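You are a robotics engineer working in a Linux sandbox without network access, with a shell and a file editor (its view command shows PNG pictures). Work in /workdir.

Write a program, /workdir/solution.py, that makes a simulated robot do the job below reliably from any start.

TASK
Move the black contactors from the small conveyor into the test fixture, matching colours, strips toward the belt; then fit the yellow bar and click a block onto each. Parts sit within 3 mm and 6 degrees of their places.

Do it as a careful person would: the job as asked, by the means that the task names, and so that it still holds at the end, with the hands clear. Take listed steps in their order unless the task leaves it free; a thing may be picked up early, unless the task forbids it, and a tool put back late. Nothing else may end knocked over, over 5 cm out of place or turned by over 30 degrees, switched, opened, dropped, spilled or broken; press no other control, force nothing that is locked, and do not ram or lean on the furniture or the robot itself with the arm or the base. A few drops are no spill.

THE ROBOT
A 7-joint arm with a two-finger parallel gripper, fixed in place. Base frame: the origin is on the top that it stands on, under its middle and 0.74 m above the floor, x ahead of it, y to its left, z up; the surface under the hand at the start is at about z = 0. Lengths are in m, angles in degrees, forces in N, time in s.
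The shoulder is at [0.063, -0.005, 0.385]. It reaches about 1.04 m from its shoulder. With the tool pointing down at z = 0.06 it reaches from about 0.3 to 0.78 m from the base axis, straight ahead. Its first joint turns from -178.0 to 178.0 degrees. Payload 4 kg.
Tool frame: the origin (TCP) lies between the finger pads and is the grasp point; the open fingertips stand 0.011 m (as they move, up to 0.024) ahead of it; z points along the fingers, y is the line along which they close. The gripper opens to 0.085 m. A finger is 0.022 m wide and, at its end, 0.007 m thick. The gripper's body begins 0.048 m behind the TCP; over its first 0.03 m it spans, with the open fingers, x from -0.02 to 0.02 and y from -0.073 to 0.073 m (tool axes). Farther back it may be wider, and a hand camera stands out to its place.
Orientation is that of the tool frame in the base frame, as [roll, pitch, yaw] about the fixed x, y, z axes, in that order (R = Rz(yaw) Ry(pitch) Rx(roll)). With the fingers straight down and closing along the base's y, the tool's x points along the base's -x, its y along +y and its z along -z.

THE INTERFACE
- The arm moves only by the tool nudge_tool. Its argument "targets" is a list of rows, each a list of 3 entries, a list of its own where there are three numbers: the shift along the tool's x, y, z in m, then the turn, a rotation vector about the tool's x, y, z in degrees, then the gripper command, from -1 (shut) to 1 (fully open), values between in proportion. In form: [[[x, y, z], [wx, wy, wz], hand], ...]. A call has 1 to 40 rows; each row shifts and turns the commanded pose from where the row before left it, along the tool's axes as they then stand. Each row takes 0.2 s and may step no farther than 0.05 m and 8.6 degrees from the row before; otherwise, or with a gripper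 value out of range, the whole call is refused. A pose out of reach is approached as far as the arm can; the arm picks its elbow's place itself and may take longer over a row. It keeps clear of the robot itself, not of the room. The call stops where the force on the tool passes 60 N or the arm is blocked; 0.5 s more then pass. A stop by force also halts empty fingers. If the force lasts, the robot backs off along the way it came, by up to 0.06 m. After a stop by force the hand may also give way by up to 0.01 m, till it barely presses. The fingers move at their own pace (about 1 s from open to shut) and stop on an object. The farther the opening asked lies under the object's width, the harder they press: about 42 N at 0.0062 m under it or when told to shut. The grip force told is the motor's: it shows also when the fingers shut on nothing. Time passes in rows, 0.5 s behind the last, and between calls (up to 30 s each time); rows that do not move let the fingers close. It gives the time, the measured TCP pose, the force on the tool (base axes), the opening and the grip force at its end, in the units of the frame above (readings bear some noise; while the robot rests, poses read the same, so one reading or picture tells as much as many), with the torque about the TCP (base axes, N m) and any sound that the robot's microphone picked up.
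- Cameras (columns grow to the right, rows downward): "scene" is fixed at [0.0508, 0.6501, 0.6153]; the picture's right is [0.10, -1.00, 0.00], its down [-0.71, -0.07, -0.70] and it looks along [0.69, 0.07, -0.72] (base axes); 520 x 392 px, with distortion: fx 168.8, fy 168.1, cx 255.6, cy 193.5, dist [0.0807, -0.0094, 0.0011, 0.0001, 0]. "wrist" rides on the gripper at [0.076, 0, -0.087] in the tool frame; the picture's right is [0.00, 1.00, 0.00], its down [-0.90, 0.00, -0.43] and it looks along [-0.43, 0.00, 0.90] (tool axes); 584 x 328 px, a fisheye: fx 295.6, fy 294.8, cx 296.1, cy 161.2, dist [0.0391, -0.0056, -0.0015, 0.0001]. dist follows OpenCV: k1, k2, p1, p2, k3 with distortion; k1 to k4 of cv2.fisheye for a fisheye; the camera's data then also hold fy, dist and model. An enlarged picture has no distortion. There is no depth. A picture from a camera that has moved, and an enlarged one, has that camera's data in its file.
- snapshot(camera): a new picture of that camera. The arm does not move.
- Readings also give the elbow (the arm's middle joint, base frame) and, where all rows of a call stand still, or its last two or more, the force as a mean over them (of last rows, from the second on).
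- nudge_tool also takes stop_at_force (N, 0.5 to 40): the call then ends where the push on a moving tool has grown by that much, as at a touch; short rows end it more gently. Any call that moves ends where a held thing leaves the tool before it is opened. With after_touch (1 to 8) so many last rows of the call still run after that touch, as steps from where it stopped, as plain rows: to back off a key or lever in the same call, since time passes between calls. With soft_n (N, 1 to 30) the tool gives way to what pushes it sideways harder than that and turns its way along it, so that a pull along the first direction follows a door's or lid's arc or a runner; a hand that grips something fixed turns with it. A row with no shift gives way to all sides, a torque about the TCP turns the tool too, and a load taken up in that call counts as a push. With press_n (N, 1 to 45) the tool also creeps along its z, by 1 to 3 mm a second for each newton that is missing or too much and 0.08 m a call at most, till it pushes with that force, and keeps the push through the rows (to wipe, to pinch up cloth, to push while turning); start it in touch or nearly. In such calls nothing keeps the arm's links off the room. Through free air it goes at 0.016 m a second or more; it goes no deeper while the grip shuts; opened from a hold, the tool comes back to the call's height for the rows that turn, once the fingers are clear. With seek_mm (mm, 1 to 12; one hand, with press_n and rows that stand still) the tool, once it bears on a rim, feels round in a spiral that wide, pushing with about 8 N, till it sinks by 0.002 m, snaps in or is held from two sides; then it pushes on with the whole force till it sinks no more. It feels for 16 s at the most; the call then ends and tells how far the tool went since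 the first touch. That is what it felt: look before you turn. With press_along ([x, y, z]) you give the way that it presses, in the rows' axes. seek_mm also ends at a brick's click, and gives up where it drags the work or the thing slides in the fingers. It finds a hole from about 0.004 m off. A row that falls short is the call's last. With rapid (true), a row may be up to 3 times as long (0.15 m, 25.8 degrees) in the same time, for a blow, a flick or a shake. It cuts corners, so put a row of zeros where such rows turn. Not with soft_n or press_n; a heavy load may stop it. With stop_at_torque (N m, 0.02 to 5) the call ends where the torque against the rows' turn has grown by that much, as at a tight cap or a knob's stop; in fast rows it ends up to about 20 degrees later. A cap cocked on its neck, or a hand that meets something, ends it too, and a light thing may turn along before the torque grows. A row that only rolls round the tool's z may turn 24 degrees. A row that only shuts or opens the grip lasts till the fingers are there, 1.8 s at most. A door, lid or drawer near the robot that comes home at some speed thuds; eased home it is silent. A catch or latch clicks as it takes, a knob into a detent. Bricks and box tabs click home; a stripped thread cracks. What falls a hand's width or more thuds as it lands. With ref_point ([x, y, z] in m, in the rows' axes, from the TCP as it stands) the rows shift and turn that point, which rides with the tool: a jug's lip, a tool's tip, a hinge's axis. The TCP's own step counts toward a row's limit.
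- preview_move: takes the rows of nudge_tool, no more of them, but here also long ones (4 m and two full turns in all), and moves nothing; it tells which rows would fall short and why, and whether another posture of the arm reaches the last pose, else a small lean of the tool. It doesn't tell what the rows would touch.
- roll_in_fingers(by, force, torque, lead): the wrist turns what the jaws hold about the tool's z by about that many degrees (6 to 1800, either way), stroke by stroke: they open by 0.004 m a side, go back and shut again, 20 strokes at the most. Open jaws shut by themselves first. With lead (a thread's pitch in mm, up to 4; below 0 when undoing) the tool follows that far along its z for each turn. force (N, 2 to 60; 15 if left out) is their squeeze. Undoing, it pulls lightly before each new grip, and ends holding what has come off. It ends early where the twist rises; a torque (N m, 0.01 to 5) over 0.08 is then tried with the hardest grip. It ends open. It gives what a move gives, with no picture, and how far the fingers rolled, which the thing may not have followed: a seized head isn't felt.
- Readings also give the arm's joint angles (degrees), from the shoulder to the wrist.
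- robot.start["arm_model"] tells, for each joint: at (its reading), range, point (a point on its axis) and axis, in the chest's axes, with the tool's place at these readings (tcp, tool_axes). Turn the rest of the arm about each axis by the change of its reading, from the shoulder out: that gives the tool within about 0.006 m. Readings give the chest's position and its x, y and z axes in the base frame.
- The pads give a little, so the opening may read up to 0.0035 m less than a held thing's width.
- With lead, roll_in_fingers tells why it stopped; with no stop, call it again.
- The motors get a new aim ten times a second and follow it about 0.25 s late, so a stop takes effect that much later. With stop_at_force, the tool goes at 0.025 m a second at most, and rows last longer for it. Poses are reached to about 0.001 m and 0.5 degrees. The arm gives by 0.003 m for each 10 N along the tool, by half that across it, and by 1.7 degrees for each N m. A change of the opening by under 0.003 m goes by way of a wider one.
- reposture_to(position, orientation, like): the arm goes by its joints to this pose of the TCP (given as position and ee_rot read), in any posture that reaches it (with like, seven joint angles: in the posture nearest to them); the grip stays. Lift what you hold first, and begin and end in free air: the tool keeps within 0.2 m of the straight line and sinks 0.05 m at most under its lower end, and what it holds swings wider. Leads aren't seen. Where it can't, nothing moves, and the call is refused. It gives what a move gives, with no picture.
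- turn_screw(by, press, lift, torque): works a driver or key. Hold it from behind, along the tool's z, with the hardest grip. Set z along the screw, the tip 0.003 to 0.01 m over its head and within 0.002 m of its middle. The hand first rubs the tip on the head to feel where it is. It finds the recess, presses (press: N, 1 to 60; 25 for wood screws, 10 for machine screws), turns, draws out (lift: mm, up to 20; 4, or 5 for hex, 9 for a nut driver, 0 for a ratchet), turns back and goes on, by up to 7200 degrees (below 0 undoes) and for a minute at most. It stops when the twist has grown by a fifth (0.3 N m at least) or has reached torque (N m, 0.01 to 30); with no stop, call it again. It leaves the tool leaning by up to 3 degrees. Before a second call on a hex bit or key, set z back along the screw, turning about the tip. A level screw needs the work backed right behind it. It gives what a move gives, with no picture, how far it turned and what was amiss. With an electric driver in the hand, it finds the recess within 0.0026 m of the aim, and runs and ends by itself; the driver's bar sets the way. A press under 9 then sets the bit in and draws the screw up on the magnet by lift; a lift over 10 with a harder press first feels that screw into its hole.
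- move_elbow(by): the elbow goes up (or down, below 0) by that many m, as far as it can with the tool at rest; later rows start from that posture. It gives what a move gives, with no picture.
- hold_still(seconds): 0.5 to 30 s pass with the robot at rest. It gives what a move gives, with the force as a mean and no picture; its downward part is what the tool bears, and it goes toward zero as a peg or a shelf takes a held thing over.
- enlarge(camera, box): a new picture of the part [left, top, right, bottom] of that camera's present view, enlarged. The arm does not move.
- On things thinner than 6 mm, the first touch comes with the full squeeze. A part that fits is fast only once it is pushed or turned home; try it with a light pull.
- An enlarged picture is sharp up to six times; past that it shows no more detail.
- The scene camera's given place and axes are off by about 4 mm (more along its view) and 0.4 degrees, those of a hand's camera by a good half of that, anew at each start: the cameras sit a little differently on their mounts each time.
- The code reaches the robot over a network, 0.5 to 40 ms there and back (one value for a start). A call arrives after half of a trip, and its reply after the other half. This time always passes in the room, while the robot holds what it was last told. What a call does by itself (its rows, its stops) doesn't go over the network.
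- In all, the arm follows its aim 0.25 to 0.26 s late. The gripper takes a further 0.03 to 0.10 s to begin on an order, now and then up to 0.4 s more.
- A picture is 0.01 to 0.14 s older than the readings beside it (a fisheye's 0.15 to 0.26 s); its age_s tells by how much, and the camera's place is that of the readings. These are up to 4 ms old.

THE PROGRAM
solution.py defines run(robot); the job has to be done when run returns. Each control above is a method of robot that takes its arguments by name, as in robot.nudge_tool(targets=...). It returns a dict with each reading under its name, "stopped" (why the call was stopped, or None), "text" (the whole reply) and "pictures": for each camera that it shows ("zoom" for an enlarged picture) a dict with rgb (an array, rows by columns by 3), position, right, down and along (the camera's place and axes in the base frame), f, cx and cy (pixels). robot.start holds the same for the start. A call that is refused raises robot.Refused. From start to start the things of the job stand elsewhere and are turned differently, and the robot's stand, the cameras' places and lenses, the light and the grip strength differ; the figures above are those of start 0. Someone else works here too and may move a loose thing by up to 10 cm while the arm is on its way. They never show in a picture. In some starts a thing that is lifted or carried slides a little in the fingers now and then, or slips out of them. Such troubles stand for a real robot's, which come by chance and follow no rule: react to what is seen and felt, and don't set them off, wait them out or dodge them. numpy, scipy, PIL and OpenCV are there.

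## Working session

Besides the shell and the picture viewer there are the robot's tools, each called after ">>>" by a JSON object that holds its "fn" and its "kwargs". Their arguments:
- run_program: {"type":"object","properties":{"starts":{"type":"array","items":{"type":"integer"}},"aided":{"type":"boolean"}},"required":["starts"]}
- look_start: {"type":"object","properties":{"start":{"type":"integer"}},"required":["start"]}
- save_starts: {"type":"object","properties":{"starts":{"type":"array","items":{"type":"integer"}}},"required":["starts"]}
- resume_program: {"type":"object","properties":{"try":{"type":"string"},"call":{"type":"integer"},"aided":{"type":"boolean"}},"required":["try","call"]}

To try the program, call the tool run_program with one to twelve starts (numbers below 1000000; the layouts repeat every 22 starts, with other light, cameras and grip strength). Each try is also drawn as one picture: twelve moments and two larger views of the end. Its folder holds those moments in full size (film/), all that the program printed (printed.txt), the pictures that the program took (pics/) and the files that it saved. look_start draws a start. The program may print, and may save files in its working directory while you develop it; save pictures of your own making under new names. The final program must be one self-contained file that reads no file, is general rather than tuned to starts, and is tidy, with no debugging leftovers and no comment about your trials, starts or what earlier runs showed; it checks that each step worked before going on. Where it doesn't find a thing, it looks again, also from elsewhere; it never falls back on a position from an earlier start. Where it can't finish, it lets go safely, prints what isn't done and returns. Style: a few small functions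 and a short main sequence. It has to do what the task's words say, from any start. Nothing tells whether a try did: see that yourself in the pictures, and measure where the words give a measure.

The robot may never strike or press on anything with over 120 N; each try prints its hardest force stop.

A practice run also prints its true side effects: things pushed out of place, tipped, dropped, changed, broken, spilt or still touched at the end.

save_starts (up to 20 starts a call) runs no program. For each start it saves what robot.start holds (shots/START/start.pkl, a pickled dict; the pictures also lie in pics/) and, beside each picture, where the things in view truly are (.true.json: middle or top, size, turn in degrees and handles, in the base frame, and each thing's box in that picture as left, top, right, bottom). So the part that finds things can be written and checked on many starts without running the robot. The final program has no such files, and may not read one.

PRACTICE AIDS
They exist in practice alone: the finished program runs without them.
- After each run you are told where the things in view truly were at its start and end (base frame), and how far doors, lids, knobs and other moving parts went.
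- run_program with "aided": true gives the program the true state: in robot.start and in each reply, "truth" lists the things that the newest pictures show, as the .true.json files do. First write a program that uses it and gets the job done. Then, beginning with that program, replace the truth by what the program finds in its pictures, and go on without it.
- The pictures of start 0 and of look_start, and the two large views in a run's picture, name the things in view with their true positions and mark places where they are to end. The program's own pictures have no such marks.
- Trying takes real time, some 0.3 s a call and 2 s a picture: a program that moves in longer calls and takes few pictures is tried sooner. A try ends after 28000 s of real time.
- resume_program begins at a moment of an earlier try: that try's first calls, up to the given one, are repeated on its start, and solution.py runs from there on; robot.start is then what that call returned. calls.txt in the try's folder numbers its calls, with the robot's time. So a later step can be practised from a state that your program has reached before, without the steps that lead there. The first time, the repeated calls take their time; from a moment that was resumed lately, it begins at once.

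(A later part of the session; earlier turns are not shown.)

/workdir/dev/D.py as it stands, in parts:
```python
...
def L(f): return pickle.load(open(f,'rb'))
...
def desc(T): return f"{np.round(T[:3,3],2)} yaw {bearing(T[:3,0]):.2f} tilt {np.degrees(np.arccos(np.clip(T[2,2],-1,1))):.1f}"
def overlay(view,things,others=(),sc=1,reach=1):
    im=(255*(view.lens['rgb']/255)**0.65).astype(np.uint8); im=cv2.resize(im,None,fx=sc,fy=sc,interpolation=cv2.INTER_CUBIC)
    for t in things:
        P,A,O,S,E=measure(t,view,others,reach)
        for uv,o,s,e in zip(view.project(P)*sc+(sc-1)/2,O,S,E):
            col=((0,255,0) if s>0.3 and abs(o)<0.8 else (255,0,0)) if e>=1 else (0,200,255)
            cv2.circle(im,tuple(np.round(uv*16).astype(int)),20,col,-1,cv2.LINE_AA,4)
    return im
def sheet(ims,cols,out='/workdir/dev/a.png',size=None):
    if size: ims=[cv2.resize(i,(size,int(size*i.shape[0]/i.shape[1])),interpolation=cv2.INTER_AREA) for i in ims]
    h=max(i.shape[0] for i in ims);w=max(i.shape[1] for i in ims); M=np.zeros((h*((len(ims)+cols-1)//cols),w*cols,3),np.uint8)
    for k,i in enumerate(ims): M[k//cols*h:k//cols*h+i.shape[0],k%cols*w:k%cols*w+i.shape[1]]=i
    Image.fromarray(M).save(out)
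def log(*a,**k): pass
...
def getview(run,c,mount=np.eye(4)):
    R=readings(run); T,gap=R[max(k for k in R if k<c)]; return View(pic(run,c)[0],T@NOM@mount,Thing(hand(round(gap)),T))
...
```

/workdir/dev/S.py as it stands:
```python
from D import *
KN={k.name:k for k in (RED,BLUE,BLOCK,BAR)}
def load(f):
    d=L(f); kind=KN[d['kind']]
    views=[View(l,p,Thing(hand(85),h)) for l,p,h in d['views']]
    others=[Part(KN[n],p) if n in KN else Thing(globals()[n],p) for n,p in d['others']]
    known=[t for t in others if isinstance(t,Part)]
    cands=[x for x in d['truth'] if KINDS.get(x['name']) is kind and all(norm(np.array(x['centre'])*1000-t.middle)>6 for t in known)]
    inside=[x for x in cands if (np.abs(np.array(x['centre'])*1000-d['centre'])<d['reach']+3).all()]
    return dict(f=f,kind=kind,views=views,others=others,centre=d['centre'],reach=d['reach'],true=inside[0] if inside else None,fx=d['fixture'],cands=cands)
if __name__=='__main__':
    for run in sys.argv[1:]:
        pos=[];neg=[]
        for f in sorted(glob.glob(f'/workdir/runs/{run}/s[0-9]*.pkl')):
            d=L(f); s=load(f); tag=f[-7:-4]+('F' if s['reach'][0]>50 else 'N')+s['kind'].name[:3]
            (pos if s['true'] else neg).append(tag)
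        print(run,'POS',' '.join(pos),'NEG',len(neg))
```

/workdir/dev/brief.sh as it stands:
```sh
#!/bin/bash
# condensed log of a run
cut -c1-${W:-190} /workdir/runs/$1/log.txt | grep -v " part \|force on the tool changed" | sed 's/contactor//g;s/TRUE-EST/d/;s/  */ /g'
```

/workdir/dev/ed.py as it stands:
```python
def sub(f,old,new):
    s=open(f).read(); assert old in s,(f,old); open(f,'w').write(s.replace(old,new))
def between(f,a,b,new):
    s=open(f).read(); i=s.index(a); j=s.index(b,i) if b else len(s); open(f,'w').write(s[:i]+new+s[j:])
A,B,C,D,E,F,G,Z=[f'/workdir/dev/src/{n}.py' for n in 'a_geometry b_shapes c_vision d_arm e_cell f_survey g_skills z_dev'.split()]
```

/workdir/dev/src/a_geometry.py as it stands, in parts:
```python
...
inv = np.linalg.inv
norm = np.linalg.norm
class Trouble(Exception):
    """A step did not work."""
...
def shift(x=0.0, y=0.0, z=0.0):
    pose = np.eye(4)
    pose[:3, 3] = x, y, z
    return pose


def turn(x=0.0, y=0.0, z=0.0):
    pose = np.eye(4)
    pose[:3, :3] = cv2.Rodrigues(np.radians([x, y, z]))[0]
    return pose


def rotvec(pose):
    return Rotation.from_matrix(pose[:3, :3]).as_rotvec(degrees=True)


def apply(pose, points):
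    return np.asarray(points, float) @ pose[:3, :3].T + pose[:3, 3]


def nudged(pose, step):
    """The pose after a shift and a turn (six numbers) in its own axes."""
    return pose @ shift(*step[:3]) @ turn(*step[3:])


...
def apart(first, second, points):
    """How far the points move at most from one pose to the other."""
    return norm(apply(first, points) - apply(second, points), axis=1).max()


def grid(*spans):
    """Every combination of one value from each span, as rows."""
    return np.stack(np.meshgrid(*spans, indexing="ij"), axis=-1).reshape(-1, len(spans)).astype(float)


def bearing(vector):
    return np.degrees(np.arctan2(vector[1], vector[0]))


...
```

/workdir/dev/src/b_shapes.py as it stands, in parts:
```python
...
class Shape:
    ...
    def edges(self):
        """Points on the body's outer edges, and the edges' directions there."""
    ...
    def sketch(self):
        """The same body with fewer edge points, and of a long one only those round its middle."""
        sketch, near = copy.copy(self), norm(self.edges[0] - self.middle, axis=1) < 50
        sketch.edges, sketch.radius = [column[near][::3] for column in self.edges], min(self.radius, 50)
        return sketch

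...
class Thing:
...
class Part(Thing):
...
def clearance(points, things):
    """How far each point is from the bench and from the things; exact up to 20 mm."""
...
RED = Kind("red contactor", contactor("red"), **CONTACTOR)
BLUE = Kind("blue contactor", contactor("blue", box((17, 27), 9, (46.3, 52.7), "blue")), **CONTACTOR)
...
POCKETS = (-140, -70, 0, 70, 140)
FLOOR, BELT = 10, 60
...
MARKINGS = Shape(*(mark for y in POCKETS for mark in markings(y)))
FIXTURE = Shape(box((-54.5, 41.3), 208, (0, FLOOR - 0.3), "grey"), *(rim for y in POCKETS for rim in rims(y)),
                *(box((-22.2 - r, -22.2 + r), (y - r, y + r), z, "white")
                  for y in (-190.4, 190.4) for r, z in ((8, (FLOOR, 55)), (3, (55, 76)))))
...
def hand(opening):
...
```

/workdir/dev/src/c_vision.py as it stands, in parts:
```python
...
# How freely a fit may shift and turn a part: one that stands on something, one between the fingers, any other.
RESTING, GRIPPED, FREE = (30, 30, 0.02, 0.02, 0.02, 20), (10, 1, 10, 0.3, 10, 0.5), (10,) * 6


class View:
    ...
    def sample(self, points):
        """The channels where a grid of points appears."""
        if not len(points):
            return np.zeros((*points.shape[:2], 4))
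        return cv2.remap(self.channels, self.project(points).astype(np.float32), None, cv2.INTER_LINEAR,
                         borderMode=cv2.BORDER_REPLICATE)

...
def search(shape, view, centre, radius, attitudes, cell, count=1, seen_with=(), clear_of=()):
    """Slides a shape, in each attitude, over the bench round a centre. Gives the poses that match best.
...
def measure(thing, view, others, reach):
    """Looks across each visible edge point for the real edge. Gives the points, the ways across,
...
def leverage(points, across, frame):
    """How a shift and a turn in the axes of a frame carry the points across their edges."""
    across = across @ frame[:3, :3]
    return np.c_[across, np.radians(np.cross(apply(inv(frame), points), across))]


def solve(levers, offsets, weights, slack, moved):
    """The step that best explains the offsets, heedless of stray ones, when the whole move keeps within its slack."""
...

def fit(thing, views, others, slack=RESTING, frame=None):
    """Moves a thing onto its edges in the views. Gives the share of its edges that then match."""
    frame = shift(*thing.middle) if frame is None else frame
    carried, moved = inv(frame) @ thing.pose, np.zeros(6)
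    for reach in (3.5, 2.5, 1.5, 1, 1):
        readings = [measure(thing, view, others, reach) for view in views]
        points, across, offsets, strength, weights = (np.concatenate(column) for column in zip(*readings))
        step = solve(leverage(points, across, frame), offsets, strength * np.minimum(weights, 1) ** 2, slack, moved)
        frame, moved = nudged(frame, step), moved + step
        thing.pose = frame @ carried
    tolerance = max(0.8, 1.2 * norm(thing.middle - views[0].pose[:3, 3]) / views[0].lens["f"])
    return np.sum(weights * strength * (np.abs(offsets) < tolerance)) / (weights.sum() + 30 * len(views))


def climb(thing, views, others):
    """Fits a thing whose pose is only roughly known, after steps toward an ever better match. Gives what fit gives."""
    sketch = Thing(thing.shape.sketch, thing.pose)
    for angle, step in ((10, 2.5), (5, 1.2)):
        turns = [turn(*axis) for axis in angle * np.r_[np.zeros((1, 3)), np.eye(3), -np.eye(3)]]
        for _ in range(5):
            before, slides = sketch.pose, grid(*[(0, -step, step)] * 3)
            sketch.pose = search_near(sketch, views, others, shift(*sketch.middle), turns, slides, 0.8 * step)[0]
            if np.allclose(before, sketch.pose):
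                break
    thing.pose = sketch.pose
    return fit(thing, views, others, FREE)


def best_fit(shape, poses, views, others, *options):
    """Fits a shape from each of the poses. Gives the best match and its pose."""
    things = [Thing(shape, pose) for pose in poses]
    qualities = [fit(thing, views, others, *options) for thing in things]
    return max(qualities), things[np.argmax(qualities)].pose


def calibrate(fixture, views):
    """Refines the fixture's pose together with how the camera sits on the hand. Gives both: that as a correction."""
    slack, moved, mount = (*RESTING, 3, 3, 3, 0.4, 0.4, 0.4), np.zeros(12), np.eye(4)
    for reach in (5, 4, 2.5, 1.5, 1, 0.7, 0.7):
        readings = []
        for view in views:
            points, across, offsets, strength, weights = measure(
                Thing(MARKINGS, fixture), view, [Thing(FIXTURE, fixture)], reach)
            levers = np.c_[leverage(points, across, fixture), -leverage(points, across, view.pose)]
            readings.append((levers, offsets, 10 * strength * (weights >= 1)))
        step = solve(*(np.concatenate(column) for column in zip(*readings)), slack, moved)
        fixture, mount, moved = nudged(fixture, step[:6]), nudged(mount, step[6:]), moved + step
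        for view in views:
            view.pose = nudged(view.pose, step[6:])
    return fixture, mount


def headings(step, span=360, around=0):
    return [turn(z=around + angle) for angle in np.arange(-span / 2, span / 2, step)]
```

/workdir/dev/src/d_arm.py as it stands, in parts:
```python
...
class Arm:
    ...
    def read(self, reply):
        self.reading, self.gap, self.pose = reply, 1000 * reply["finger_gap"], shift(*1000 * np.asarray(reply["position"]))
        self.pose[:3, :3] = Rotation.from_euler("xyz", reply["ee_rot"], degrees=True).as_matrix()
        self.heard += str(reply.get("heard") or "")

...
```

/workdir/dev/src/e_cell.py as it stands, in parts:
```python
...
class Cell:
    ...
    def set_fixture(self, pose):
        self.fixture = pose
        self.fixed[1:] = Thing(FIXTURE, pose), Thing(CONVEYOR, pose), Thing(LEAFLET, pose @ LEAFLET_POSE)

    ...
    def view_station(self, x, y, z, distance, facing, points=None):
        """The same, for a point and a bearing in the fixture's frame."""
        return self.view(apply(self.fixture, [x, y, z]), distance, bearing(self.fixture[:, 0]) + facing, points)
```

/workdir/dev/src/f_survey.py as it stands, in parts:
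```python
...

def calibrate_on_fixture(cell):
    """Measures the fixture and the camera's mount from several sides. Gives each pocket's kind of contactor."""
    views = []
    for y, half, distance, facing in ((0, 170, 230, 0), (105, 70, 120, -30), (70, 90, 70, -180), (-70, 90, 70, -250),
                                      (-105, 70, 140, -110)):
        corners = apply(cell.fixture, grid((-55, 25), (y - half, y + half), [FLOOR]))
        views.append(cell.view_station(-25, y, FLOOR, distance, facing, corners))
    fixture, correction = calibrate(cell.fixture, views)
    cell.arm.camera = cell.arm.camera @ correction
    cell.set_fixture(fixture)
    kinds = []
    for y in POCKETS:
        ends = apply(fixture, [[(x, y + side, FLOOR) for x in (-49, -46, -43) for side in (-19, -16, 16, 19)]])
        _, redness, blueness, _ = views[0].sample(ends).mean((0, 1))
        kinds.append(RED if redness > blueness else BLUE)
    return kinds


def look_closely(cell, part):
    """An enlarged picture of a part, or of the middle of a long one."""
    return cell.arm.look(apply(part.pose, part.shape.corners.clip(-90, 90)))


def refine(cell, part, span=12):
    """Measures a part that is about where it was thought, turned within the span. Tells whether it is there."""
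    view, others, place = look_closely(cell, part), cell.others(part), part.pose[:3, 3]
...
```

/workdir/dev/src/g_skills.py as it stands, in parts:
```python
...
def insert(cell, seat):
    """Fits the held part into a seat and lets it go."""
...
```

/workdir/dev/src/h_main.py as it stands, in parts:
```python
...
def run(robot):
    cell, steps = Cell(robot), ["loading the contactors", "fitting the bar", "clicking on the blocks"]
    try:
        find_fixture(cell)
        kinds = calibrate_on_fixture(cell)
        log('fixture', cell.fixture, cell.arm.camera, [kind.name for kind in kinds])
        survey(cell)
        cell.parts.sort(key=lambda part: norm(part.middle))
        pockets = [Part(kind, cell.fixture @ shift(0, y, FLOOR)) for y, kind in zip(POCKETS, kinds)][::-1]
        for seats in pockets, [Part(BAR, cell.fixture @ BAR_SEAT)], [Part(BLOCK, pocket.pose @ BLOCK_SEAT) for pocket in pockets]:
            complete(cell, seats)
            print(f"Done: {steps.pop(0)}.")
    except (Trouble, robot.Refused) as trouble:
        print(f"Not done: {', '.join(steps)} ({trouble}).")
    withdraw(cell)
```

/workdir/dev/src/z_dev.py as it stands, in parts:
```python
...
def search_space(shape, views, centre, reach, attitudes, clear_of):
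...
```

```bash
cd /workdir; dev/brief.sh 022_start44 | head -36 | cut -c1-200; echo; dev/brief.sh 022_start32 | head -12| cut -c1-200;  dev/brief.sh 022_start32 | grep -n "^c1[0-9][0-9] " | cut -c1-200 | head -60
```

```text
c1 t13 row 0.74 <297.1 534.0 0.0 | 0.0 0.0 0.0> 
c3 t21 fixture 0.83 <293.4 534.4 0.0 | -0.0 -0.0 0.0> 
c13 t46 fixture <292.5 533.8 0.0 | 0.0 0.0 2.2> <79.3 -7.2 -86.8 | -20.8 -19.7 86.3> ['blue ', 'red ', 'red ', 'blue ', 'red '] 
c15 t54 window [0.78, 0.7, 0.6, 0.58, 0.32, 0.28, 0.27, 0.19] 
c16 t61 refine red 0.79 <413.7 421.5 60.0 | -0.0 0.0 0.5> [o001] d [6.3 1.5 0.5] dyaw -1.5 tilt 0/0.0
c17 t64 refine blue 0.73 <416.7 339.0 60.0 | -0.0 -0.0 2.7> [o002] d [3.3 2. 0.5] dyaw -1.7 tilt 0/0.0
c18 t69 refine blue 0.47 <413.8 479.3 60.0 | -0.0 0.0 -176.7> [o003] d [ 7.2 16.7 0.5] dyaw 2.7 tilt 0/0.0
c20 t77 window [0.73, 0.72, 0.56, 0.34, 0.32, 0.17, 0.15, 0.14] 
c21 t81 refine blue 0.81 <417.1 494.5 60.0 | -0.0 -0.0 -172.3> [o004] d [3.9 1.5 0.5] dyaw -1.7 tilt 0/0.0
c22 t87 refine red 0.79 <417.3 565.7 60.0 | -0.0 -0.0 2.5> [o005] d [6.7 1.3 0.5] dyaw -1.5 tilt 0/0.0
c24 t95 window [0.7, 0.29, 0.15, 0.13, 0.09, 0.08, 0.08, 0.07] 
c25 t99 refine red 0.78 <412.5 704.1 60.0 | -0.0 0.0 178.9> [o006] d [6.5 0.9 0.5] dyaw -1.9 tilt 0/0.0
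c27 t114 window [0.88, 0.7, 0.65, 0.38] 
c28 t121 refine bar 0.86 <142.4 507.6 0.0 | -0.0 -0.0 5.9> [o007] d [4.6 3.4 0.6] dyaw -1.9 tilt 0/0.0
c30 t126 window [0.67, 0.5, 0.16, 0.12] 
c31 t129 refine block 0.69 <216.0 249.4 0.0 | -0.0 0.0 9.7> [o008] d [ 3. -0.4 -0.3] dyaw -2.7 tilt 0/0.0
c32 t132 refine block 0.65 <206.9 330.2 0.0 | 0.0 -0.0 35.9> [o009] d [ 6.1 -0.2 -0.3] dyaw -1.9 tilt 0/0.0
c34 t135 window [0.14, 0.12, 0.09, 0.0] 
c36 t140 window [0.7, 0.65, 0.25, 0.22] 
c37 t143 refine block 0.70 <357.7 261.7 0.0 | 0.0 0.0 -78.3> [o010] d [ 2.3 0.3 -0.3] dyaw -2.7 tilt 0/0.0
c38 t146 refine block 0.70 <283.6 251.9 0.0 | 0.0 -0.0 25.1> [o011] d [ 2.4 3.1 -0.3] dyaw -2.1 tilt 0/0.0
c40 t154 window [0.56, 0.21, 0.13, 0.1] 
c41 t159 refine block 0.63 <298.6 179.8 0.0 | 0.0 -0.0 -1.7> [o012] d [ 4.4 1.2 -0.3] dyaw -1.3 tilt 0/0.0
c41 t160 plan blue 0.02 58 70 0.00 49.21 0.02 23.02 <0.0 70.0 10.0 | 0.0 -0.0 -0.0> 
c43 t166 refine blue 0.74 <414.9 340.7 60.0 | -0.0 -0.0 2.8> [o013] d [5.1 0.3 0.5] dyaw -1.8 tilt 0/0.0
c46 t170 gripped 57.60 <-0.2 1.9 -0.0 | -0.3 0.0 -0.0> 
c49 t180 in hand blue 0.53 <-7.5 -3.0 6.7 | -0.0 -6.6 -0.2> [o014] d [3. 7.5 7.7] dyaw -0.5 tilt 0/6.4
c49 t216 in hand blue 0.42 <-12.7 1.0 23.7 | 0.1 4.6 -0.3> [o015] d [-1.1 13.1 24.7] dyaw -0.6 tilt 0/4.8
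c49 t216 TROUBLE the blue is not seen between the fingers <290.7 603.5 75.1 | -124.6 -129.7 -0.1> 
c51 t237 set down <-0.9 -0.1 8.2 | -0.2 0.0 0.1> 
c56 t246 refine blue 0.71 <415.8 346.5 60.0 | -0.0 -0.0 4.7> [o016] d [-0.8 -5.5 4.5] dyaw -1.7 tilt 9/0.0
c56 t246 plan blue 0.02 58 70 0.00 50.43 0.02 23.02 <0.0 70.0 10.0 | 0.0 -0.0 -0.0> 
c58 t253 refine blue 0.46 <413.6 338.6 60.0 | -0.0 -0.0 7.8> [o017] d [1.4 2.4 4.5] dyaw -4.8 tilt 9/0.0
c58 t253 TROUBLE a blue is not where it was <415.9 345.5 159.7 | 122.0 132.0 0.0> 
c61 t259 refine block 0.58 <359.4 266.6 0.0 | -0.0 0.0 -78.5> [o018] d [ 0.6 -4.6 -0.3] dyaw -2.5 tilt 0/0.0
c64 t265 refine blue 0.71 <416.4 346.3 60.0 | -0.0 -0.0 4.9> [o019] d [-1.4 -5.3 4.5] dyaw -1.9 tilt 9/0.0

c1 t19 row 0.66 <584.5 172.3 0.0 | 0.0 0.0 -45.0> 
c4 t35 fixture 0.70 <583.1 171.3 -0.0 | 0.0 -0.0 -45.0> 
c14 t56 fixture <585.8 175.0 -0.0 | 0.0 -0.0 -45.0> <77.1 1.1 -88.8 | -20.3 -19.8 88.4> ['blue ', 'red ', 'red ', 'blue ', 'red '] 
c16 t61 window [0.7, 0.69, 0.59, 0.59, 0.46, 0.36, 0.28, 0.14] 
c17 t64 refine blue 0.81 <539.9 -52.9 60.0 | -0.0 -0.0 -44.9> [o001] d [ 0.1 -0.1 0.5] dyaw -0.1 tilt 0/0.0
c18 t67 refine red 0.78 <590.6 -5.9 60.0 | -0.0 0.0 -47.0> [o002] d [ 0.4 -0.1 0.5] dyaw -0.0 tilt 0/0.0
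c20 t74 window [0.76, 0.75, 0.61, 0.56, 0.21, 0.18, 0.15, 0.12] 
c21 t78 refine red 0.81 <720.2 120.8 60.0 | -0.0 0.0 -44.8> [o003] d [-0.2 0.2 0.5] dyaw -0.2 tilt 0/0.0
c22 t84 refine blue 0.83 <653.7 54.5 60.0 | -0.0 0.0 135.1> [o004] d [0.3 0.5 0.5] dyaw -0.1 tilt 0/0.0
c24 t93 window [0.59, 0.43, 0.36, 0.26, 0.18, 0.14, 0.13, 0.12] 
c25 t98 refine red 0.73 <770.0 175.9 60.0 | -0.0 0.0 134.2> [o005] d [0. 0.1 0.5] dyaw -0.2 tilt 0/0.0
c27 t112 window [0.85, 0.51, 0.5, 0.31] 
55:c100 t291 hover <-0.4 1.5 16.1 | 0.0 0.1 0.0> 
56:c105 t298 refine red 0.83 <586.1 175.4 10.0 | 0.0 -0.0 -45.1> [o023] d [-0.1 -0.4 0.5] dyaw 0.1 tilt 0/0.0
57:c105 t298 placed <-0.1 0.5 -0.0 | -0.0 0.0 -0.1> 
58:c105 t298 plan red 38.07 58 70 10.00 -147.38 9.97 27.31 <0.0 -70.0 10.0 | -0.0 -0.0 0.0> 
59:c107 t305 refine red 0.87 <770.3 175.7 60.0 | -0.0 -0.0 133.9> [o024] d [-0.3 0.3 0.5] dyaw 0.1 tilt 0/0.0
60:c110 t308 gripped 57.60 <-0.5 1.0 0.1 | 0.1 0.1 0.1> 
61:c111 t309 ! nudge_tool stopped in row 10: the held thing left the tool; the commanded pose is None [0.7618, 0.1684, 0.1575] 0.05 [0.2, -0.3, -0.2] 
62:c117 t378 UNKNOWN [('mini', [130.0, 135.0, 91.0], 0)] window [129.0, 129.0, 58.0] 3 
63:c117 t473 sighting 230 red 0.78 <771.9 178.6 60.3 | 1.4 -0.0 143.1> -0.39 [o025] d [0.6 0.6 0.2] dyaw -0.1 tilt 0/1.0
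64:c117 t473 sighting 230 red 0.78 <771.9 178.5 60.3 | 1.4 0.1 143.1> -0.40 [o026] d [0.6 0.6 0.2] dyaw -0.1 tilt 0/1.1
65:c123 t503 UNKNOWN [('mini', [130.0, 135.0, 91.0], 0)] window [130.0, 134.0, 91.0] 3 
66:c123 t557 sighting 90 red 0.80 <773.4 179.1 59.4 | 0.2 -1.0 143.1> -1.08 [o027] d [-0.3 0.3 1.1] dyaw -0.1 tilt 0/0.7
67:c123 t557 sighting 90 red 0.68 <777.2 183.8 60.1 | -2.9 -8.4 144.3> -2.66 [o028] d [-2.1 -2. 0.6] dyaw -1.5 tilt 0/6.7
68:c123 t557 plan red 57.99 58 64 10.65 -137.78 9.97 27.31 <0.0 -70.0 10.0 | -0.0 -0.0 0.0> 
69:c126 t578 refine red 0.85 <773.3 179.6 59.4 | 0.2 -1.0 142.9> [o029] d [-0.3 -0.2 1.1] dyaw 0.1 tilt 0/0.7
70:c129 t582 gripped 57.70 <0.6 -0.6 -1.5 | 0.0 0.0 -0.2> 
71:c131 t589 ! nudge_tool stopped in row 23: the held thing left the tool; the commanded pose is None [0.5931, 0.1418, 0.1597] 0.05 [0.7, -0.1, 1.0] 
72:c134 t595 refine blue 0.80 <634.5 224.9 10.0 | 0.0 -0.0 -44.9> [o030] d [-0.5 0.1 0.5] dyaw -0.1 tilt 0/0.0
73:c137 t601 refine red 0.42 <577.5 183.3 10.0 | 0.0 -0.0 -44.9> [o031] d [ 7.5 -8.2 0.5] dyaw -0.1 tilt 0/0.0
74:c143 t616 UNKNOWN [('mini', [-1.0, -1.0, 41.0], 0), ('mini', [57.0, 6.0, 71.0], 46)] window [-0.0, 0.0, 58.0] 3 
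75:c143 t683 sighting 230 red 0.76 <616.0 155.3 48.7 | -20.1 54.3 -125.5> 1.78 [o032] d [-0.1 -0.3 1.1] dyaw 0.1 tilt 46/46.1
76:c143 t684 sighting 230 red 0.54 <578.9 186.1 11.9 | 8.0 9.8 -43.3> -4.71 [o033] d [ 2.9 -5.4 -0.7] dyaw -1.9 tilt 0/12.4
77:c149 t723 UNKNOWN [('mini', [-1.0, -1.0, 41.0], 0), ('mini', [57.0, 6.0, 71.0], 46)] window [57.0, 7.0, 70.0] 3 
78:c149 t756 sighting 90 red 0.54 <614.5 156.5 54.4 | -25.1 69.6 -119.0> -2.44 [o034] d [-1.4 1.7 1.1] dyaw 0.4 tilt 46/59.6
79:c149 t757 sighting 90 red 0.45 <623.5 148.0 40.5 | -10.4 30.5 -133.8> 6.11 [o035] d [-1. 0.9 2.9] dyaw 1.8 tilt 46/25.2
80:c155 t790 UNKNOWN [('mini', [-1.0, -1.0, 41.0], 0), ('mini', [57.0, 6.0, 71.0], 46)] window [-6.0, 1.0, 42.0] 3 
81:c155 t825 sighting 90 red 0.48 <585.7 180.9 9.9 | 5.8 1.3 -43.2> -3.41 [o036] d [-0.3 -2.9 0.8] dyaw -1.9 tilt 0/5.8
82:c155 t825 sighting 90 red 0.43 <569.9 195.4 31.6 | 92.9 -45.0 111.7> -4.56 [o037] d [-6.5 0.8 5.4] dyaw -44.0 tilt 0/82.4
83:c161 t849 UNKNOWN [('mini', [-1.0, -1.0, 41.0], 0), ('mini', [57.0, 6.0, 71.0], 46)] window [10.0, -1.0, 41.0] 3 
84:c161 t880 sighting 90 red 0.50 <579.6 174.9 9.1 | -3.0 5.2 -44.9> -4.23 [o038] d [ 2.3 -0.3 1.6] dyaw 0.1 tilt 0/5.9
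85:c161 t880 sighting 90 red 0.44 <586.3 181.5 9.4 | 6.6 0.9 -43.9> -4.06 [o039] d [-0.4 -3.2 1.3] dyaw -1.2 tilt 0/6.5
86:c167 t903 UNKNOWN [('mini', [-1.0, -1.0, 41.0], 0), ('mini', [57.0, 6.0, 71.0], 46)] window [-150.0, 0.0, 58.0] 3 
87:c167 t977 sighting 230 red 0.39 <589.1 175.3 53.8 | -121.5 53.7 81.9> -3.61 [o040] d [ 15.5 -20.5 -1.1] dyaw 5.6 tilt 0/112.7
88:c167 t977 sighting 230 red 0.39 <544.6 216.5 27.5 | 37.4 74.5 -37.8> -4.84 [o041] d [ 20.8 -18.5 8.9] dyaw -18.9 tilt 0/81.4
89:c173 t1002 UNKNOWN [('mini', [-1.0, -1.0, 41.0], 0), ('mini', [57.0, 6.0, 71.0], 46)] window [-26.0, 3.0, 42.0] 3 
90:c173 t1052 sighting 90 red 0.52 <567.0 197.1 35.5 | 98.7 -46.9 106.5> -4.74 [o042] d [-3.7 -0.7 4.5] dyaw -73.8 tilt 0/88.2
91:c173 t1052 sighting 90 red 0.51 <580.7 186.9 10.5 | 9.4 8.0 -43.0> -4.84 [o043] d [ 2.2 -5.8 0.7] dyaw -2.4 tilt 0/12.1
92:c179 t1074 UNKNOWN [('mini', [-1.0, -1.0, 41.0], 0), ('mini', [57.0, 6.0, 71.0], 46)] window [-0.0, -150.0, 58.0] 3 
93:c179 t1156 sighting 230 red 0.45 <452.6 101.4 78.7 | 47.7 108.4 -25.2> -15.19 [o044] d [ 14.8 -6.5 -24. ] dyaw 6.9 tilt 0/116.8
94:c179 t1156 sighting 230 red 0.40 <500.0 53.4 81.4 | -120.3 46.6 81.0> -15.37 [o045] d [ 6.8 2.1 -29.7] dyaw -9.4 tilt 0/110.6
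95:c185 t1179 UNKNOWN [('mini', [-1.0, -1.0, 41.0], 0), ('mini', [57.0, 6.0, 71.0], 46)] window [-7.0, -17.0, 63.0] 3 
96:c185 t1241 sighting 90 red 0.43 <587.5 183.4 10.3 | 8.7 0.5 -42.4> -4.14 [o046] d [-1. -4.1 0.5] dyaw -2.8 tilt 0/8.5
97:c185 t1241 sighting 90 red 0.40 <562.0 194.4 42.8 | 110.3 -33.4 86.3> -4.09 [o047] d [1.9 2. 3. ] dyaw -52.1 tilt 0/99.1
98:c191 t1267 UNKNOWN [('mini', [-1.0, -1.0, 41.0], 0), ('mini', [57.0, 6.0, 71.0], 46)] window [-0.0, 150.0, 58.0] 3 
99:c191 t1336 sighting 230 red 0.35 <656.0 278.5 100.3 | -61.5 111.2 -2.6> -8.00 [o048] d [ 7.2 -15.4 -40.9] dyaw 63.2 tilt 0/127.1
100:c191 t1336 sighting 230 red 0.26 <667.4 266.2 82.5 | -33.4 82.4 38.2> -6.39 [o049] d [ -3.5 -14.1 -43.2] dyaw 57.9 tilt 0/86.8
101:c197 t1359 UNKNOWN [('mini', [-1.0, -1.0, 41.0], 0), ('mini', [57.0, 6.0, 71.0], 46)] window [150.0, 0.0, 58.0] 3 
102:c197 t1437 sighting 230 red 0.62 <613.8 157.8 56.1 | -26.6 71.8 -118.7> -2.68 [o050] d [-1.2 0.8 0.4] dyaw 0.8 tilt 46/61.5
103:c197 t1437 sighting 230 red 0.58 <630.5 142.8 35.2 | -7.4 27.7 -133.7> -0.09 [o051] d [-6.5 5.6 7.7] dyaw 1.4 tilt 46/22.5
```

```bash
cd /workdir; cat > dev/t39.py <<'P'
from S import *
ims=[]
for c in ('238','279'):
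    s=load(f'/workdir/runs/022_start32/s{c}.pkl'); fx=s['fx']; O=s['others']
    t=Part(RED,fx@shift(-1,-1,10)); print('flat',fit(t,s['views'],O),desc(inv(fx)@t.pose))
    ims+=[overlay(v,[t],O) for v in s['views']]
    print('free',fit(t,s['views'],O,FREE),desc(inv(fx)@t.pose))
    print('climb',climb(t,s['views'],O),desc(inv(fx)@t.pose))
sheet(ims,3,size=520)
P
python3 dev/t39.py
```

```text
flat 0.7045420937197838 [-1.05 -0.28 10.  ] yaw 0.21 tilt 0.0
free 0.6247980457840829 [-3.67 -4.42  8.95] yaw 0.07 tilt 5.3
climb 0.628659584038494 [-3.49 -4.44  9.01] yaw 0.13 tilt 5.3
flat 0.7049074471279579 [-0.94 -0.15 10.  ] yaw 0.21 tilt 0.0
free 0.6211396001936419 [-3.7  -4.23  9.06] yaw 0.03 tilt 5.3
climb 0.62172991457882 [-3.69 -4.24  9.08] yaw 0.06 tilt 5.3
```

View /workdir/dev/a.png

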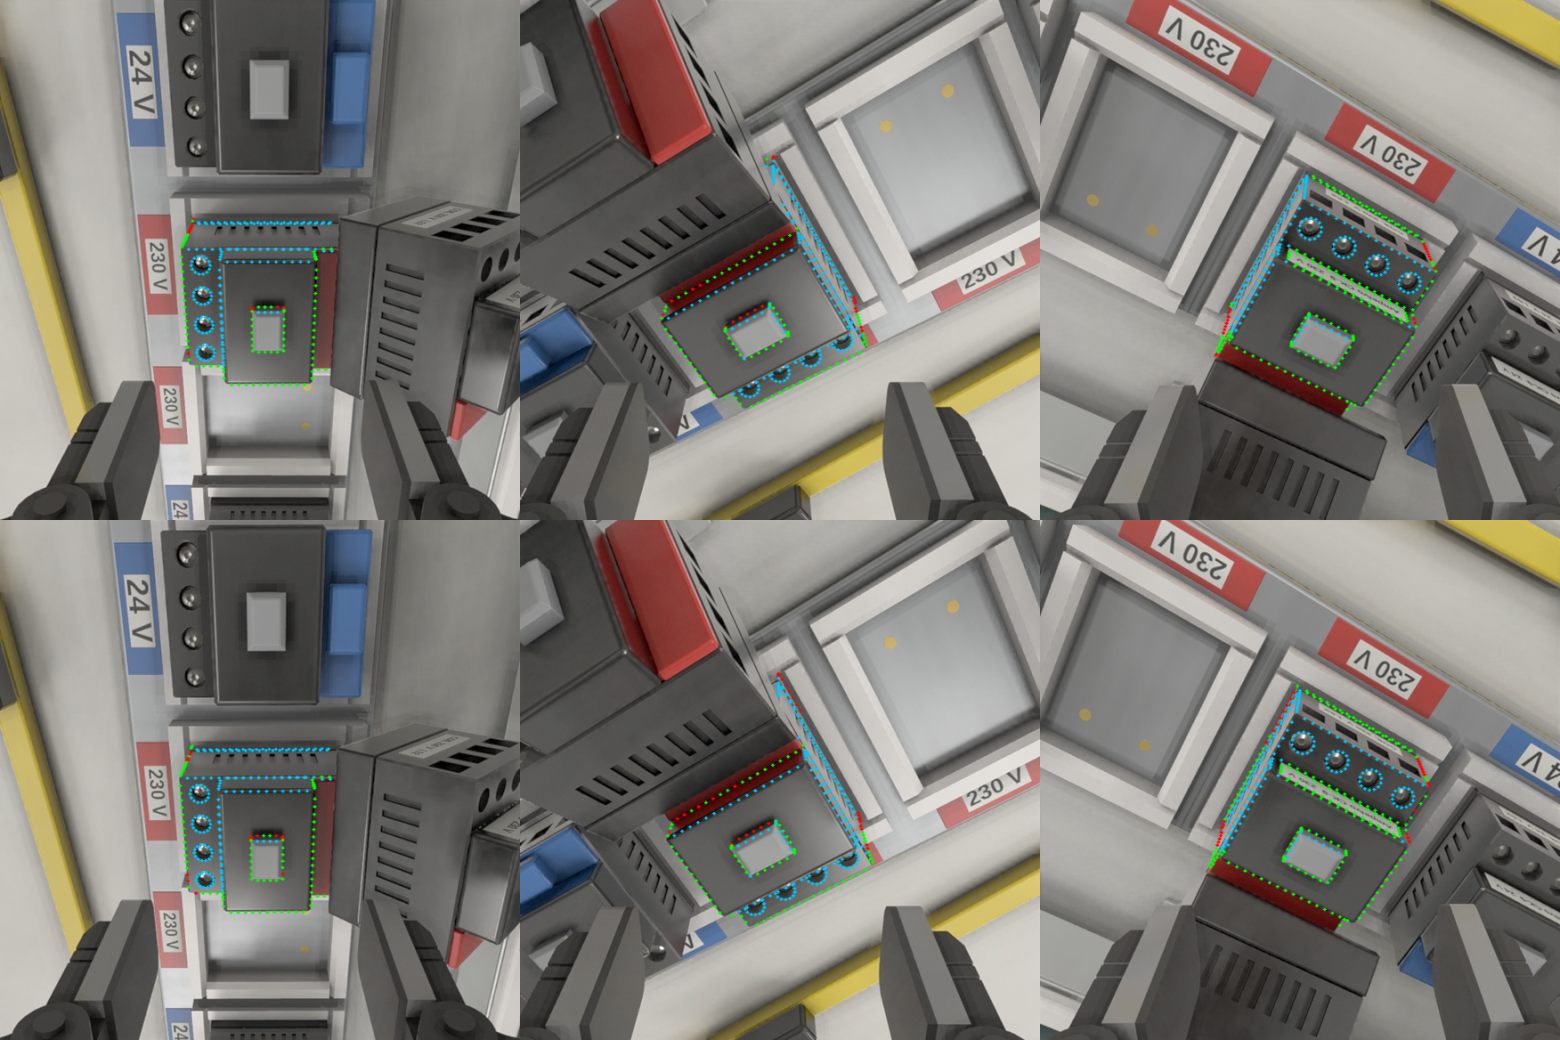

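```bash
cd /workdir; cat > /tmp/e2.py <<'P'
import sys; sys.path.insert(0,'/workdir/dev')
from ed import *
between(C,'def calibrate','def headings','''def calibrate(fixture, views):
    """Refines the fixture's pose together with how the camera sits on the hand. Gives how well the worst view
    then matches, the pose, and the camera's correction."""
    def match(pose, view):
        return best_fit(MARKINGS, [pose], [view], [Thing(FIXTURE, pose)], RESTING if pose is not fixture else FIXED)

    slack, moved, mount = (*RESTING, 3, 3, 3, 0.4, 0.4, 0.4), np.zeros(12), np.eye(4)
    attitudes = headings(0.5, 4, bearing(fixture[:, 0]))
    seen = [match(search(MARKINGS, view, fixture[:3, 3], 16, attitudes, 1)[0], view)[1] for view in views]
    for reach in (2, 2, 1.5, 1, 0.7, 0.7):
        readings = []
        for view, pose in zip(views, seen):
            points, across, offsets, strength, weights = measure(Thing(MARKINGS, pose), view, [Thing(FIXTURE, pose)], reach)
            offsets += np.sum(across * (points - apply(fixture @ inv(pose), points)), axis=1)
            levers = np.c_[leverage(points, across, fixture), -leverage(points, across, view.pose)]
            readings.append((levers, offsets, 10 * strength * (weights >= 1)))
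        step = solve(*(np.concatenate(column) for column in zip(*readings)), slack, moved)
        fixture, mount, moved = nudged(fixture, step[:6]), nudged(mount, step[6:]), moved + step
        for view in views:
            view.pose = nudged(view.pose, step[6:])
        seen = [fixture] * len(views)
    return min(match(fixture, view)[0] for view in views), fixture, mount


''')
sub(C,"RESTING, GRIPPED, FREE = (30, 30, 0.02, 0.02, 0.02, 20), (10, 1, 10, 0.3, 10, 0.5), (10,) * 6","RESTING, GRIPPED, FREE = (30, 30, 0.02, 0.02, 0.02, 20), (10, 1, 10, 0.3, 10, 0.5), (10,) * 6\nFIXED = (0.001,) * 6")
P
python3 /tmp/e2.py; cat > dev/t40.py <<'P'
from D import *
runs=sorted(glob.glob('/workdir/runs/02[0-9]_*')+glob.glob('/workdir/runs/019_*'))[int(sys.argv[1])::2]
rng=np.random.default_rng(1)
for path in runs:
    run=os.path.basename(path); lines=open(path+'/log.txt').read().splitlines()
    fl=[l for l in lines if re.search(r'^c\d+ t\d+ +fixture',l)]
    c0=int(fl[-2].split()[0][1:]); c1=int(fl[-1].split()[0][1:])
    v=[float(x) for x in re.findall(r'-?\d+\.\d',fl[-2].split('<')[1])]; F0=shift(*v[:3])@turn(*v[3:6])
    calls=[c for c in range(c0+1,c1+1) if os.path.exists(f'{path}/v{c:03d}.pkl')]
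    h=round((bearing(F0[:,0]))/45)*45; true=turn(z=h)@shift(289.6,537.8)
    out=[]
    for k in range(2):
        views=[getview(run,c) for c in calls]; t0=time.time()
        F1=F0 if k==0 else true@shift(*rng.choice([-7,7],2))@turn(z=rng.uniform(-1,1))
        q,F,M=calibrate(F1,views); d=inv(true)@F
        out.append('q%.2f d%s yaw %.2f M%s %.0fs'%(q,d[:2,3].round(1),bearing(d[:,0]),np.r_[M[:3,3],rotvec(M)].round(1),time.time()-t0))
    print(run,(inv(true)@F0)[:2,3].round(1),' | '.join(out),flush=True)
P
export OMP_NUM_THREADS=1; (timeout 550 python3 dev/t40.py 0 > /tmp/m0.txt 2>&1 &) ; timeout 550 python3 dev/t40.py 1 > /tmp/m1.txt 2>&1; sleep 10; cat /tmp/m0.txt /tmp/m1.txt | sed 's/  */ /g'
```

```text
019_start0 [-3.4 -1.6] q0.92 d[0.6 0.3] yaw -0.03 M[ 1.1 2.3 2.5 -0.1 0. -0.2] 2s | q0.92 d[0.6 0.3] yaw -0.03 M[ 1.1 2.2 2.5 -0.1 0. -0.2] 2s
019_start5 [ 3.1 -1.6] q0.93 d[0.6 0.5] yaw 0.09 M[-0.8 -2.5 -2.6 -0.1 0.3 0.1] 2s | q0.93 d[0.6 0.5] yaw 0.09 M[-0.8 -2.5 -2.6 -0.1 0.3 0.1] 2s
019_start7 [-1.5 -1.9] q0.94 d[0.5 0.1] yaw -0.04 M[ 0.4 1.5 0.7 -0.2 0.2 -0.2] 2s | q0.94 d[0.5 0.1] yaw -0.04 M[ 0.5 1.5 0.7 -0.2 0.2 -0.2] 2s
020_start1 [-0.1 -1.1] q0.94 d[0.9 0.3] yaw 0.02 M[ 2.3 -1.3 2.5 -0.1 -0. -0. ] 2s | q0.94 d[0.9 0.3] yaw 0.03 M[ 2.3 -1.3 2.5 -0.1 -0. -0. ] 2s
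020_start17 [-1.8 1.1] q0.94 d[0.6 0.5] yaw 0.10 M[-1.1 -0.2 2.9 -0.2 0.2 -0.2] 2s | q0.94 d[0.6 0.5] yaw 0.10 M[-1.1 -0.2 2.9 -0.2 0.2 -0.2] 2s
020_start4 [ 2.8 -1.5] q0.93 d[0.5 0.4] yaw 0.01 M[ 0.5 -2.8 -2.3 -0.2 0. 0.2] 2s | q0.93 d[0.5 0.4] yaw 0.01 M[ 0.5 -2.8 -2.3 -0.2 0. 0.2] 2s
021_start10 [ 0.6 -2. ] q0.94 d[0.9 0.1] yaw 0.05 M[ 0.5 -0.9 -1.8 -0.3 0.3 -0.4] 2s | q0.94 d[0.9 0.1] yaw 0.05 M[ 0.5 -0.9 -1.8 -0.3 0.3 -0.4] 2s
021_start12 [ 1. -0.2] q0.92 d[0.5 0.4] yaw 0.13 M[ 0.2 -1.1 2.7 -0.2 0.1 0. ] 2s | q0.92 d[0.5 0.4] yaw 0.13 M[ 0.2 -1.1 2.7 -0.2 0.1 0. ] 2s
021_start14 [ 4.5 -1.7] q0.94 d[0.7 0.3] yaw 0.03 M[ 1.3 -0.7 -6.8 0. 0.1 -0.1] 2s | q0.94 d[0.7 0.3] yaw 0.03 M[ 1.3 -0.7 -6.8 0. 0.1 -0.1] 2s
022_start26 [-0.2 -0.4] q0.93 d[0.6 0.2] yaw 0.04 M[-1. -1.4 2.1 -0.3 0.2 -0.1] 2s | q0.93 d[0.6 0.2] yaw 0.04 M[-1. -1.4 2.1 -0.3 0.2 -0.1] 2s
022_start33 [-0.5 -1. ] q0.92 d[0.5 0.3] yaw -0.00 M[ 0.1 0.9 3.3 -0. 0.2 0. ] 2s | q0.92 d[0.5 0.3] yaw -0.01 M[ 0.2 0.9 3.3 -0. 0.2 0. ] 2s
022_start35 [-2.6 -1.8] q0.94 d[0.5 0.4] yaw 0.09 M[-0.3 1.2 -1.4 -0.4 0.2 -0.1] 2s | q0.94 d[0.5 0.4] yaw 0.09 M[-0.3 1.2 -1.4 -0.4 0.2 -0.1] 2s
022_start44 [ 3.8 -3.4] q0.94 d[0.7 0.3] yaw 0.05 M[ 1. -1.9 -1.8 0. 0.2 0.1] 2s | q0.94 d[0.7 0.3] yaw 0.05 M[ 1. -1.8 -1.8 0. 0.2 0.1] 2s
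019_start3 [ 0.6 -4.1] q0.93 d[0.7 0.3] yaw 0.05 M[ 4.3 -1. 1.7 -0. 0.1 -0.3] 2s | q0.93 d[0.7 0.3] yaw 0.05 M[ 4.3 -1. 1.7 -0. 0.1 -0.3] 2s
019_start6 [-0.4 0.7] q0.94 d[0.9 0.2] yaw -0.07 M[ 0.2 1.7 1.5 0. -0.1 -0. ] 2s | q0.94 d[0.9 0.2] yaw -0.07 M[ 0.2 1.7 1.5 0. -0.1 -0. ] 2s
019_start8 [-1.7 -0.3] q0.94 d[0.8 0.2] yaw -0.03 M[-0.6 1. 8. 0.3 0.2 0.1] 2s | q0.94 d[0.8 0.2] yaw -0.03 M[-0.6 1. 8. 0.3 0.2 0.1] 2s
020_start13 [-3.9 0.8] q0.93 d[0.5 0.4] yaw 0.08 M[-1.2 3. 3.9 0. 0.3 0.1] 2s | q0.93 d[0.5 0.4] yaw 0.07 M[-1.1 3. 3.9 0. 0.3 0.1] 2s
020_start2 [ 1.2 -0.8] q0.94 d[0.8 0.2] yaw -0.05 M[ 1.4 -0.2 1. 0. -0.2 0.2] 2s | q0.94 d[0.8 0.2] yaw -0.05 M[ 1.4 -0.2 1. 0. -0.2 0.2] 2s
020_start9 [-1.6 -1.5] q0.93 d[0.4 0.4] yaw 0.06 M[ 0.9 0.3 6.7 -0. 0.1 0.2] 2s | q0.93 d[0.4 0.4] yaw 0.06 M[ 0.9 0.3 6.7 -0. 0.1 0.2] 2s
021_start11 [-0.6 0.6] q0.91 d[0.6 0.3] yaw -0.05 M[-1. -1.6 0.9 -0.4 0. -0.1] 2s | q0.91 d[0.6 0.3] yaw -0.05 M[-1. -1.6 0.9 -0.4 0. -0.1] 2s
021_start13 [-4.2 0.8] q0.93 d[0.5 0.4] yaw 0.06 M[-1.4 2.9 3.9 0. 0.4 0.1] 2s | q0.93 d[0.5 0.4] yaw 0.06 M[-1.4 2.9 3.9 0. 0.4 0.1] 2s
021_start4 [ 2.8 -1.4] q0.92 d[0.5 0.3] yaw 0.06 M[ 0.3 -2.8 -2.3 -0.2 0.1 0.2] 2s | q0.92 d[0.5 0.3] yaw 0.06 M[ 0.3 -2.8 -2.3 -0.2 0.1 0.2] 2s
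022_start32 [ 1.6 -4.4] q0.93 d[0.9 0.2] yaw -0.00 M[ 1.1 -0.2 -2.1 -0.1 0.3 0.1] 2s | q0.93 d[0.9 0.2] yaw -0.00 M[ 1.1 -0.2 -2.1 -0.1 0.3 0.1] 2s
022_start34 [-0.5 1.1] q0.92 d[0.8 0.5] yaw 0.07 M[-1.6 -0.2 0.1 -0.1 0.2 -0. ] 2s | q0.92 d[0.8 0.5] yaw 0.07 M[-1.6 -0.2 0.1 -0.1 0.2 -0. ] 2s
022_start36 [ 3.5 -1.4] q0.94 d[0.7 0.1] yaw -0.01 M[ 1. -1.9 -1.2 0. 0.1 0.2] 2s | q0.94 d[0.7 0.2] yaw -0.00 M[ 1. -1.9 -1.2 0. 0.1 0.2] 2s
022_start47 [-0.8 1. ] q0.94 d[0.5 0.3] yaw 0.10 M[-1.8 2.5 -1.1 -0. 0.1 -0. ] 2s | q0.94 d[0.5 0.3] yaw 0.11 M[-1.8 2.5 -1.1 -0. 0.1 -0.1] 2s
```

```bash
cd /workdir; cat > /tmp/e3.py <<'P'
import sys; sys.path.insert(0,'/workdir/dev')
from ed import *
sub(C,"\nFIXED = (0.001,) * 6","")
between(C,'def fit(','def climb','''def matching(thing, views, others):
    """The share of a thing's edges that show in the views where they should."""
    readings = [measure(thing, view, others, 1) for view in views]
    _, _, offsets, strength, weights = (np.concatenate(column) for column in zip(*readings))
    tolerance = max(0.8, 1.2 * norm(thing.middle - views[0].pose[:3, 3]) / views[0].lens["f"])
    return np.sum(weights * strength * (np.abs(offsets) < tolerance)) / (weights.sum() + 30 * len(views))


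def fit(thing, views, others, slack=RESTING, frame=None, reaches=(3.5, 2.5, 1.5, 1)):
    """Moves a thing onto its edges in the views, looking ever less far for them. Gives how well it then matches."""
    frame = shift(*thing.middle) if frame is None else frame
    carried, moved = inv(frame) @ thing.pose, np.zeros(6)
    for reach in reaches:
        readings = [measure(thing, view, others, reach) for view in views]
        points, across, offsets, strength, weights = (np.concatenate(column) for column in zip(*readings))
        step = solve(leverage(points, across, frame), offsets, strength * np.minimum(weights, 1) ** 2, slack, moved)
        frame, moved = nudged(frame, step), moved + step
        thing.pose = frame @ carried
    return matching(thing, views, others)


''')
between(C,'''    def match(pose, view):''','''    for reach in (2, 2''','''    slack, moved, mount = (*RESTING, 3, 3, 3, 0.4, 0.4, 0.4), np.zeros(12), np.eye(4)
    seen = [best_fit(MARKINGS, search(MARKINGS, view, fixture[:3, 3], 16, headings(0.5, 4, bearing(fixture[:, 0])), 1),
                     [view], [Thing(FIXTURE, fixture)])[1] for view in views]
''')
sub(C,"min(match(fixture, view)[0] for view in views)","min(matching(Thing(MARKINGS, fixture), [view], [Thing(FIXTURE, fixture)]) for view in views)")
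between(F,'def calibrate_on_fixture','def look_closely','''def calibrate_on_fixture(cell):
    """Measures the fixture and the camera's mount from several sides. Gives a picture of the whole row."""
    for swing in (0, -20, 20):
        views = []
        for y, half, distance, facing in ((0, 170, 230, 0), (105, 70, 120, -30), (70, 90, 70, -180), (-70, 90, 70, -250),
                                          (-105, 70, 140, -110)):
            corners = apply(cell.fixture, grid((-55, 25), (y - half, y + half), [FLOOR]))
            views.append(cell.view_station(-25, y, FLOOR, distance, facing + swing, corners))
        quality, fixture, correction = calibrate(cell.fixture, views)
        log('fixture', quality, fixture, correction)
        if quality > 0.7:
            cell.arm.camera = cell.arm.camera @ correction
            cell.set_fixture(fixture)
            return views[0]
    raise Trouble("the fixture could not be measured")


def read_pocket(view, pose):
    """The contactor that belongs in a pocket, by the colour of the label beside it."""
    ends = apply(pose, grid((-49, -46, -43), (-19, -16, 16, 19), [0]))
    _, redness, blueness, _ = view.sample(ends[None]).mean((0, 1))
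    return Part(RED if redness > blueness else BLUE, pose)


''')
H='/workdir/dev/src/h_main.py'
sub(H,'''        kinds = calibrate_on_fixture(cell)
        log('fixture', cell.fixture, cell.arm.camera, [kind.name for kind in kinds])
''','''        view = calibrate_on_fixture(cell)
        pockets = [read_pocket(view, cell.fixture @ shift(0, y, FLOOR)) for y in reversed(POCKETS)]
''')
sub(H,'''        pockets = [Part(kind, cell.fixture @ shift(0, y, FLOOR)) for y, kind in zip(POCKETS, kinds)][::-1]
''','')
P
python3 /tmp/e3.py; cat > dev/t41.py <<'P'
# cache start poses of close searches
from S import *
fs=[]
for f in sorted(glob.glob('/workdir/runs/02[12]_*/s[0-9]*.pkl')):
    d=L(f)
    if d['reach'][0]<50: fs.append(f)
keep=[]
for f in fs:
    s=load(f)
    if s['true'] and ('022_start32' not in f or f[-7:-4] in '123 149 155 161 215 238 244 256 279 441 497'): keep.append(f)
print(len(fs),len(keep))
for f in keep[int(sys.argv[1])::2]:
    s=load(f); kind=s['kind']; sketch=kind.shape.sketch; others=s['others']
    tips = [turn(*tip) for tip in 22 * np.r_[np.zeros((1, 2)), np.eye(2), -np.eye(2)]]
    attitudes = [heading @ tip @ face for face in (turn(), *kind.faces) for tip in tips for heading in headings(20)]
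    parts, points = [], sketch.edges[0]
    for pose in search_space(sketch, s['views'], s['centre'], np.array(s['reach']), attitudes, others):
        novel = all(apart(pose, p @ turn(z=spin), points) > 0.45 * sketch.radius for p in parts for spin in kind.turns)
        if len(parts) < 8 and novel and clearance(apply(pose, points), others).min() > -8: parts.append(pose)
    pickle.dump((f,parts),open('/workdir/dev/cache_c_%s_%s.pkl'%(f.split('/')[-2],f[-7:-4]),'wb'))
P
export OMP_NUM_THREADS=1; (timeout 570 python3 dev/t41.py 0 > /tmp/m0.txt 2>&1 &) ; timeout 570 python3 dev/t41.py 1 > /tmp/m1.txt 2>&1; sleep 5; cat /tmp/m0.txt /tmp/m1.txt; ls dev/cache_c_* | wc -l
```

```text
90 27
25
```

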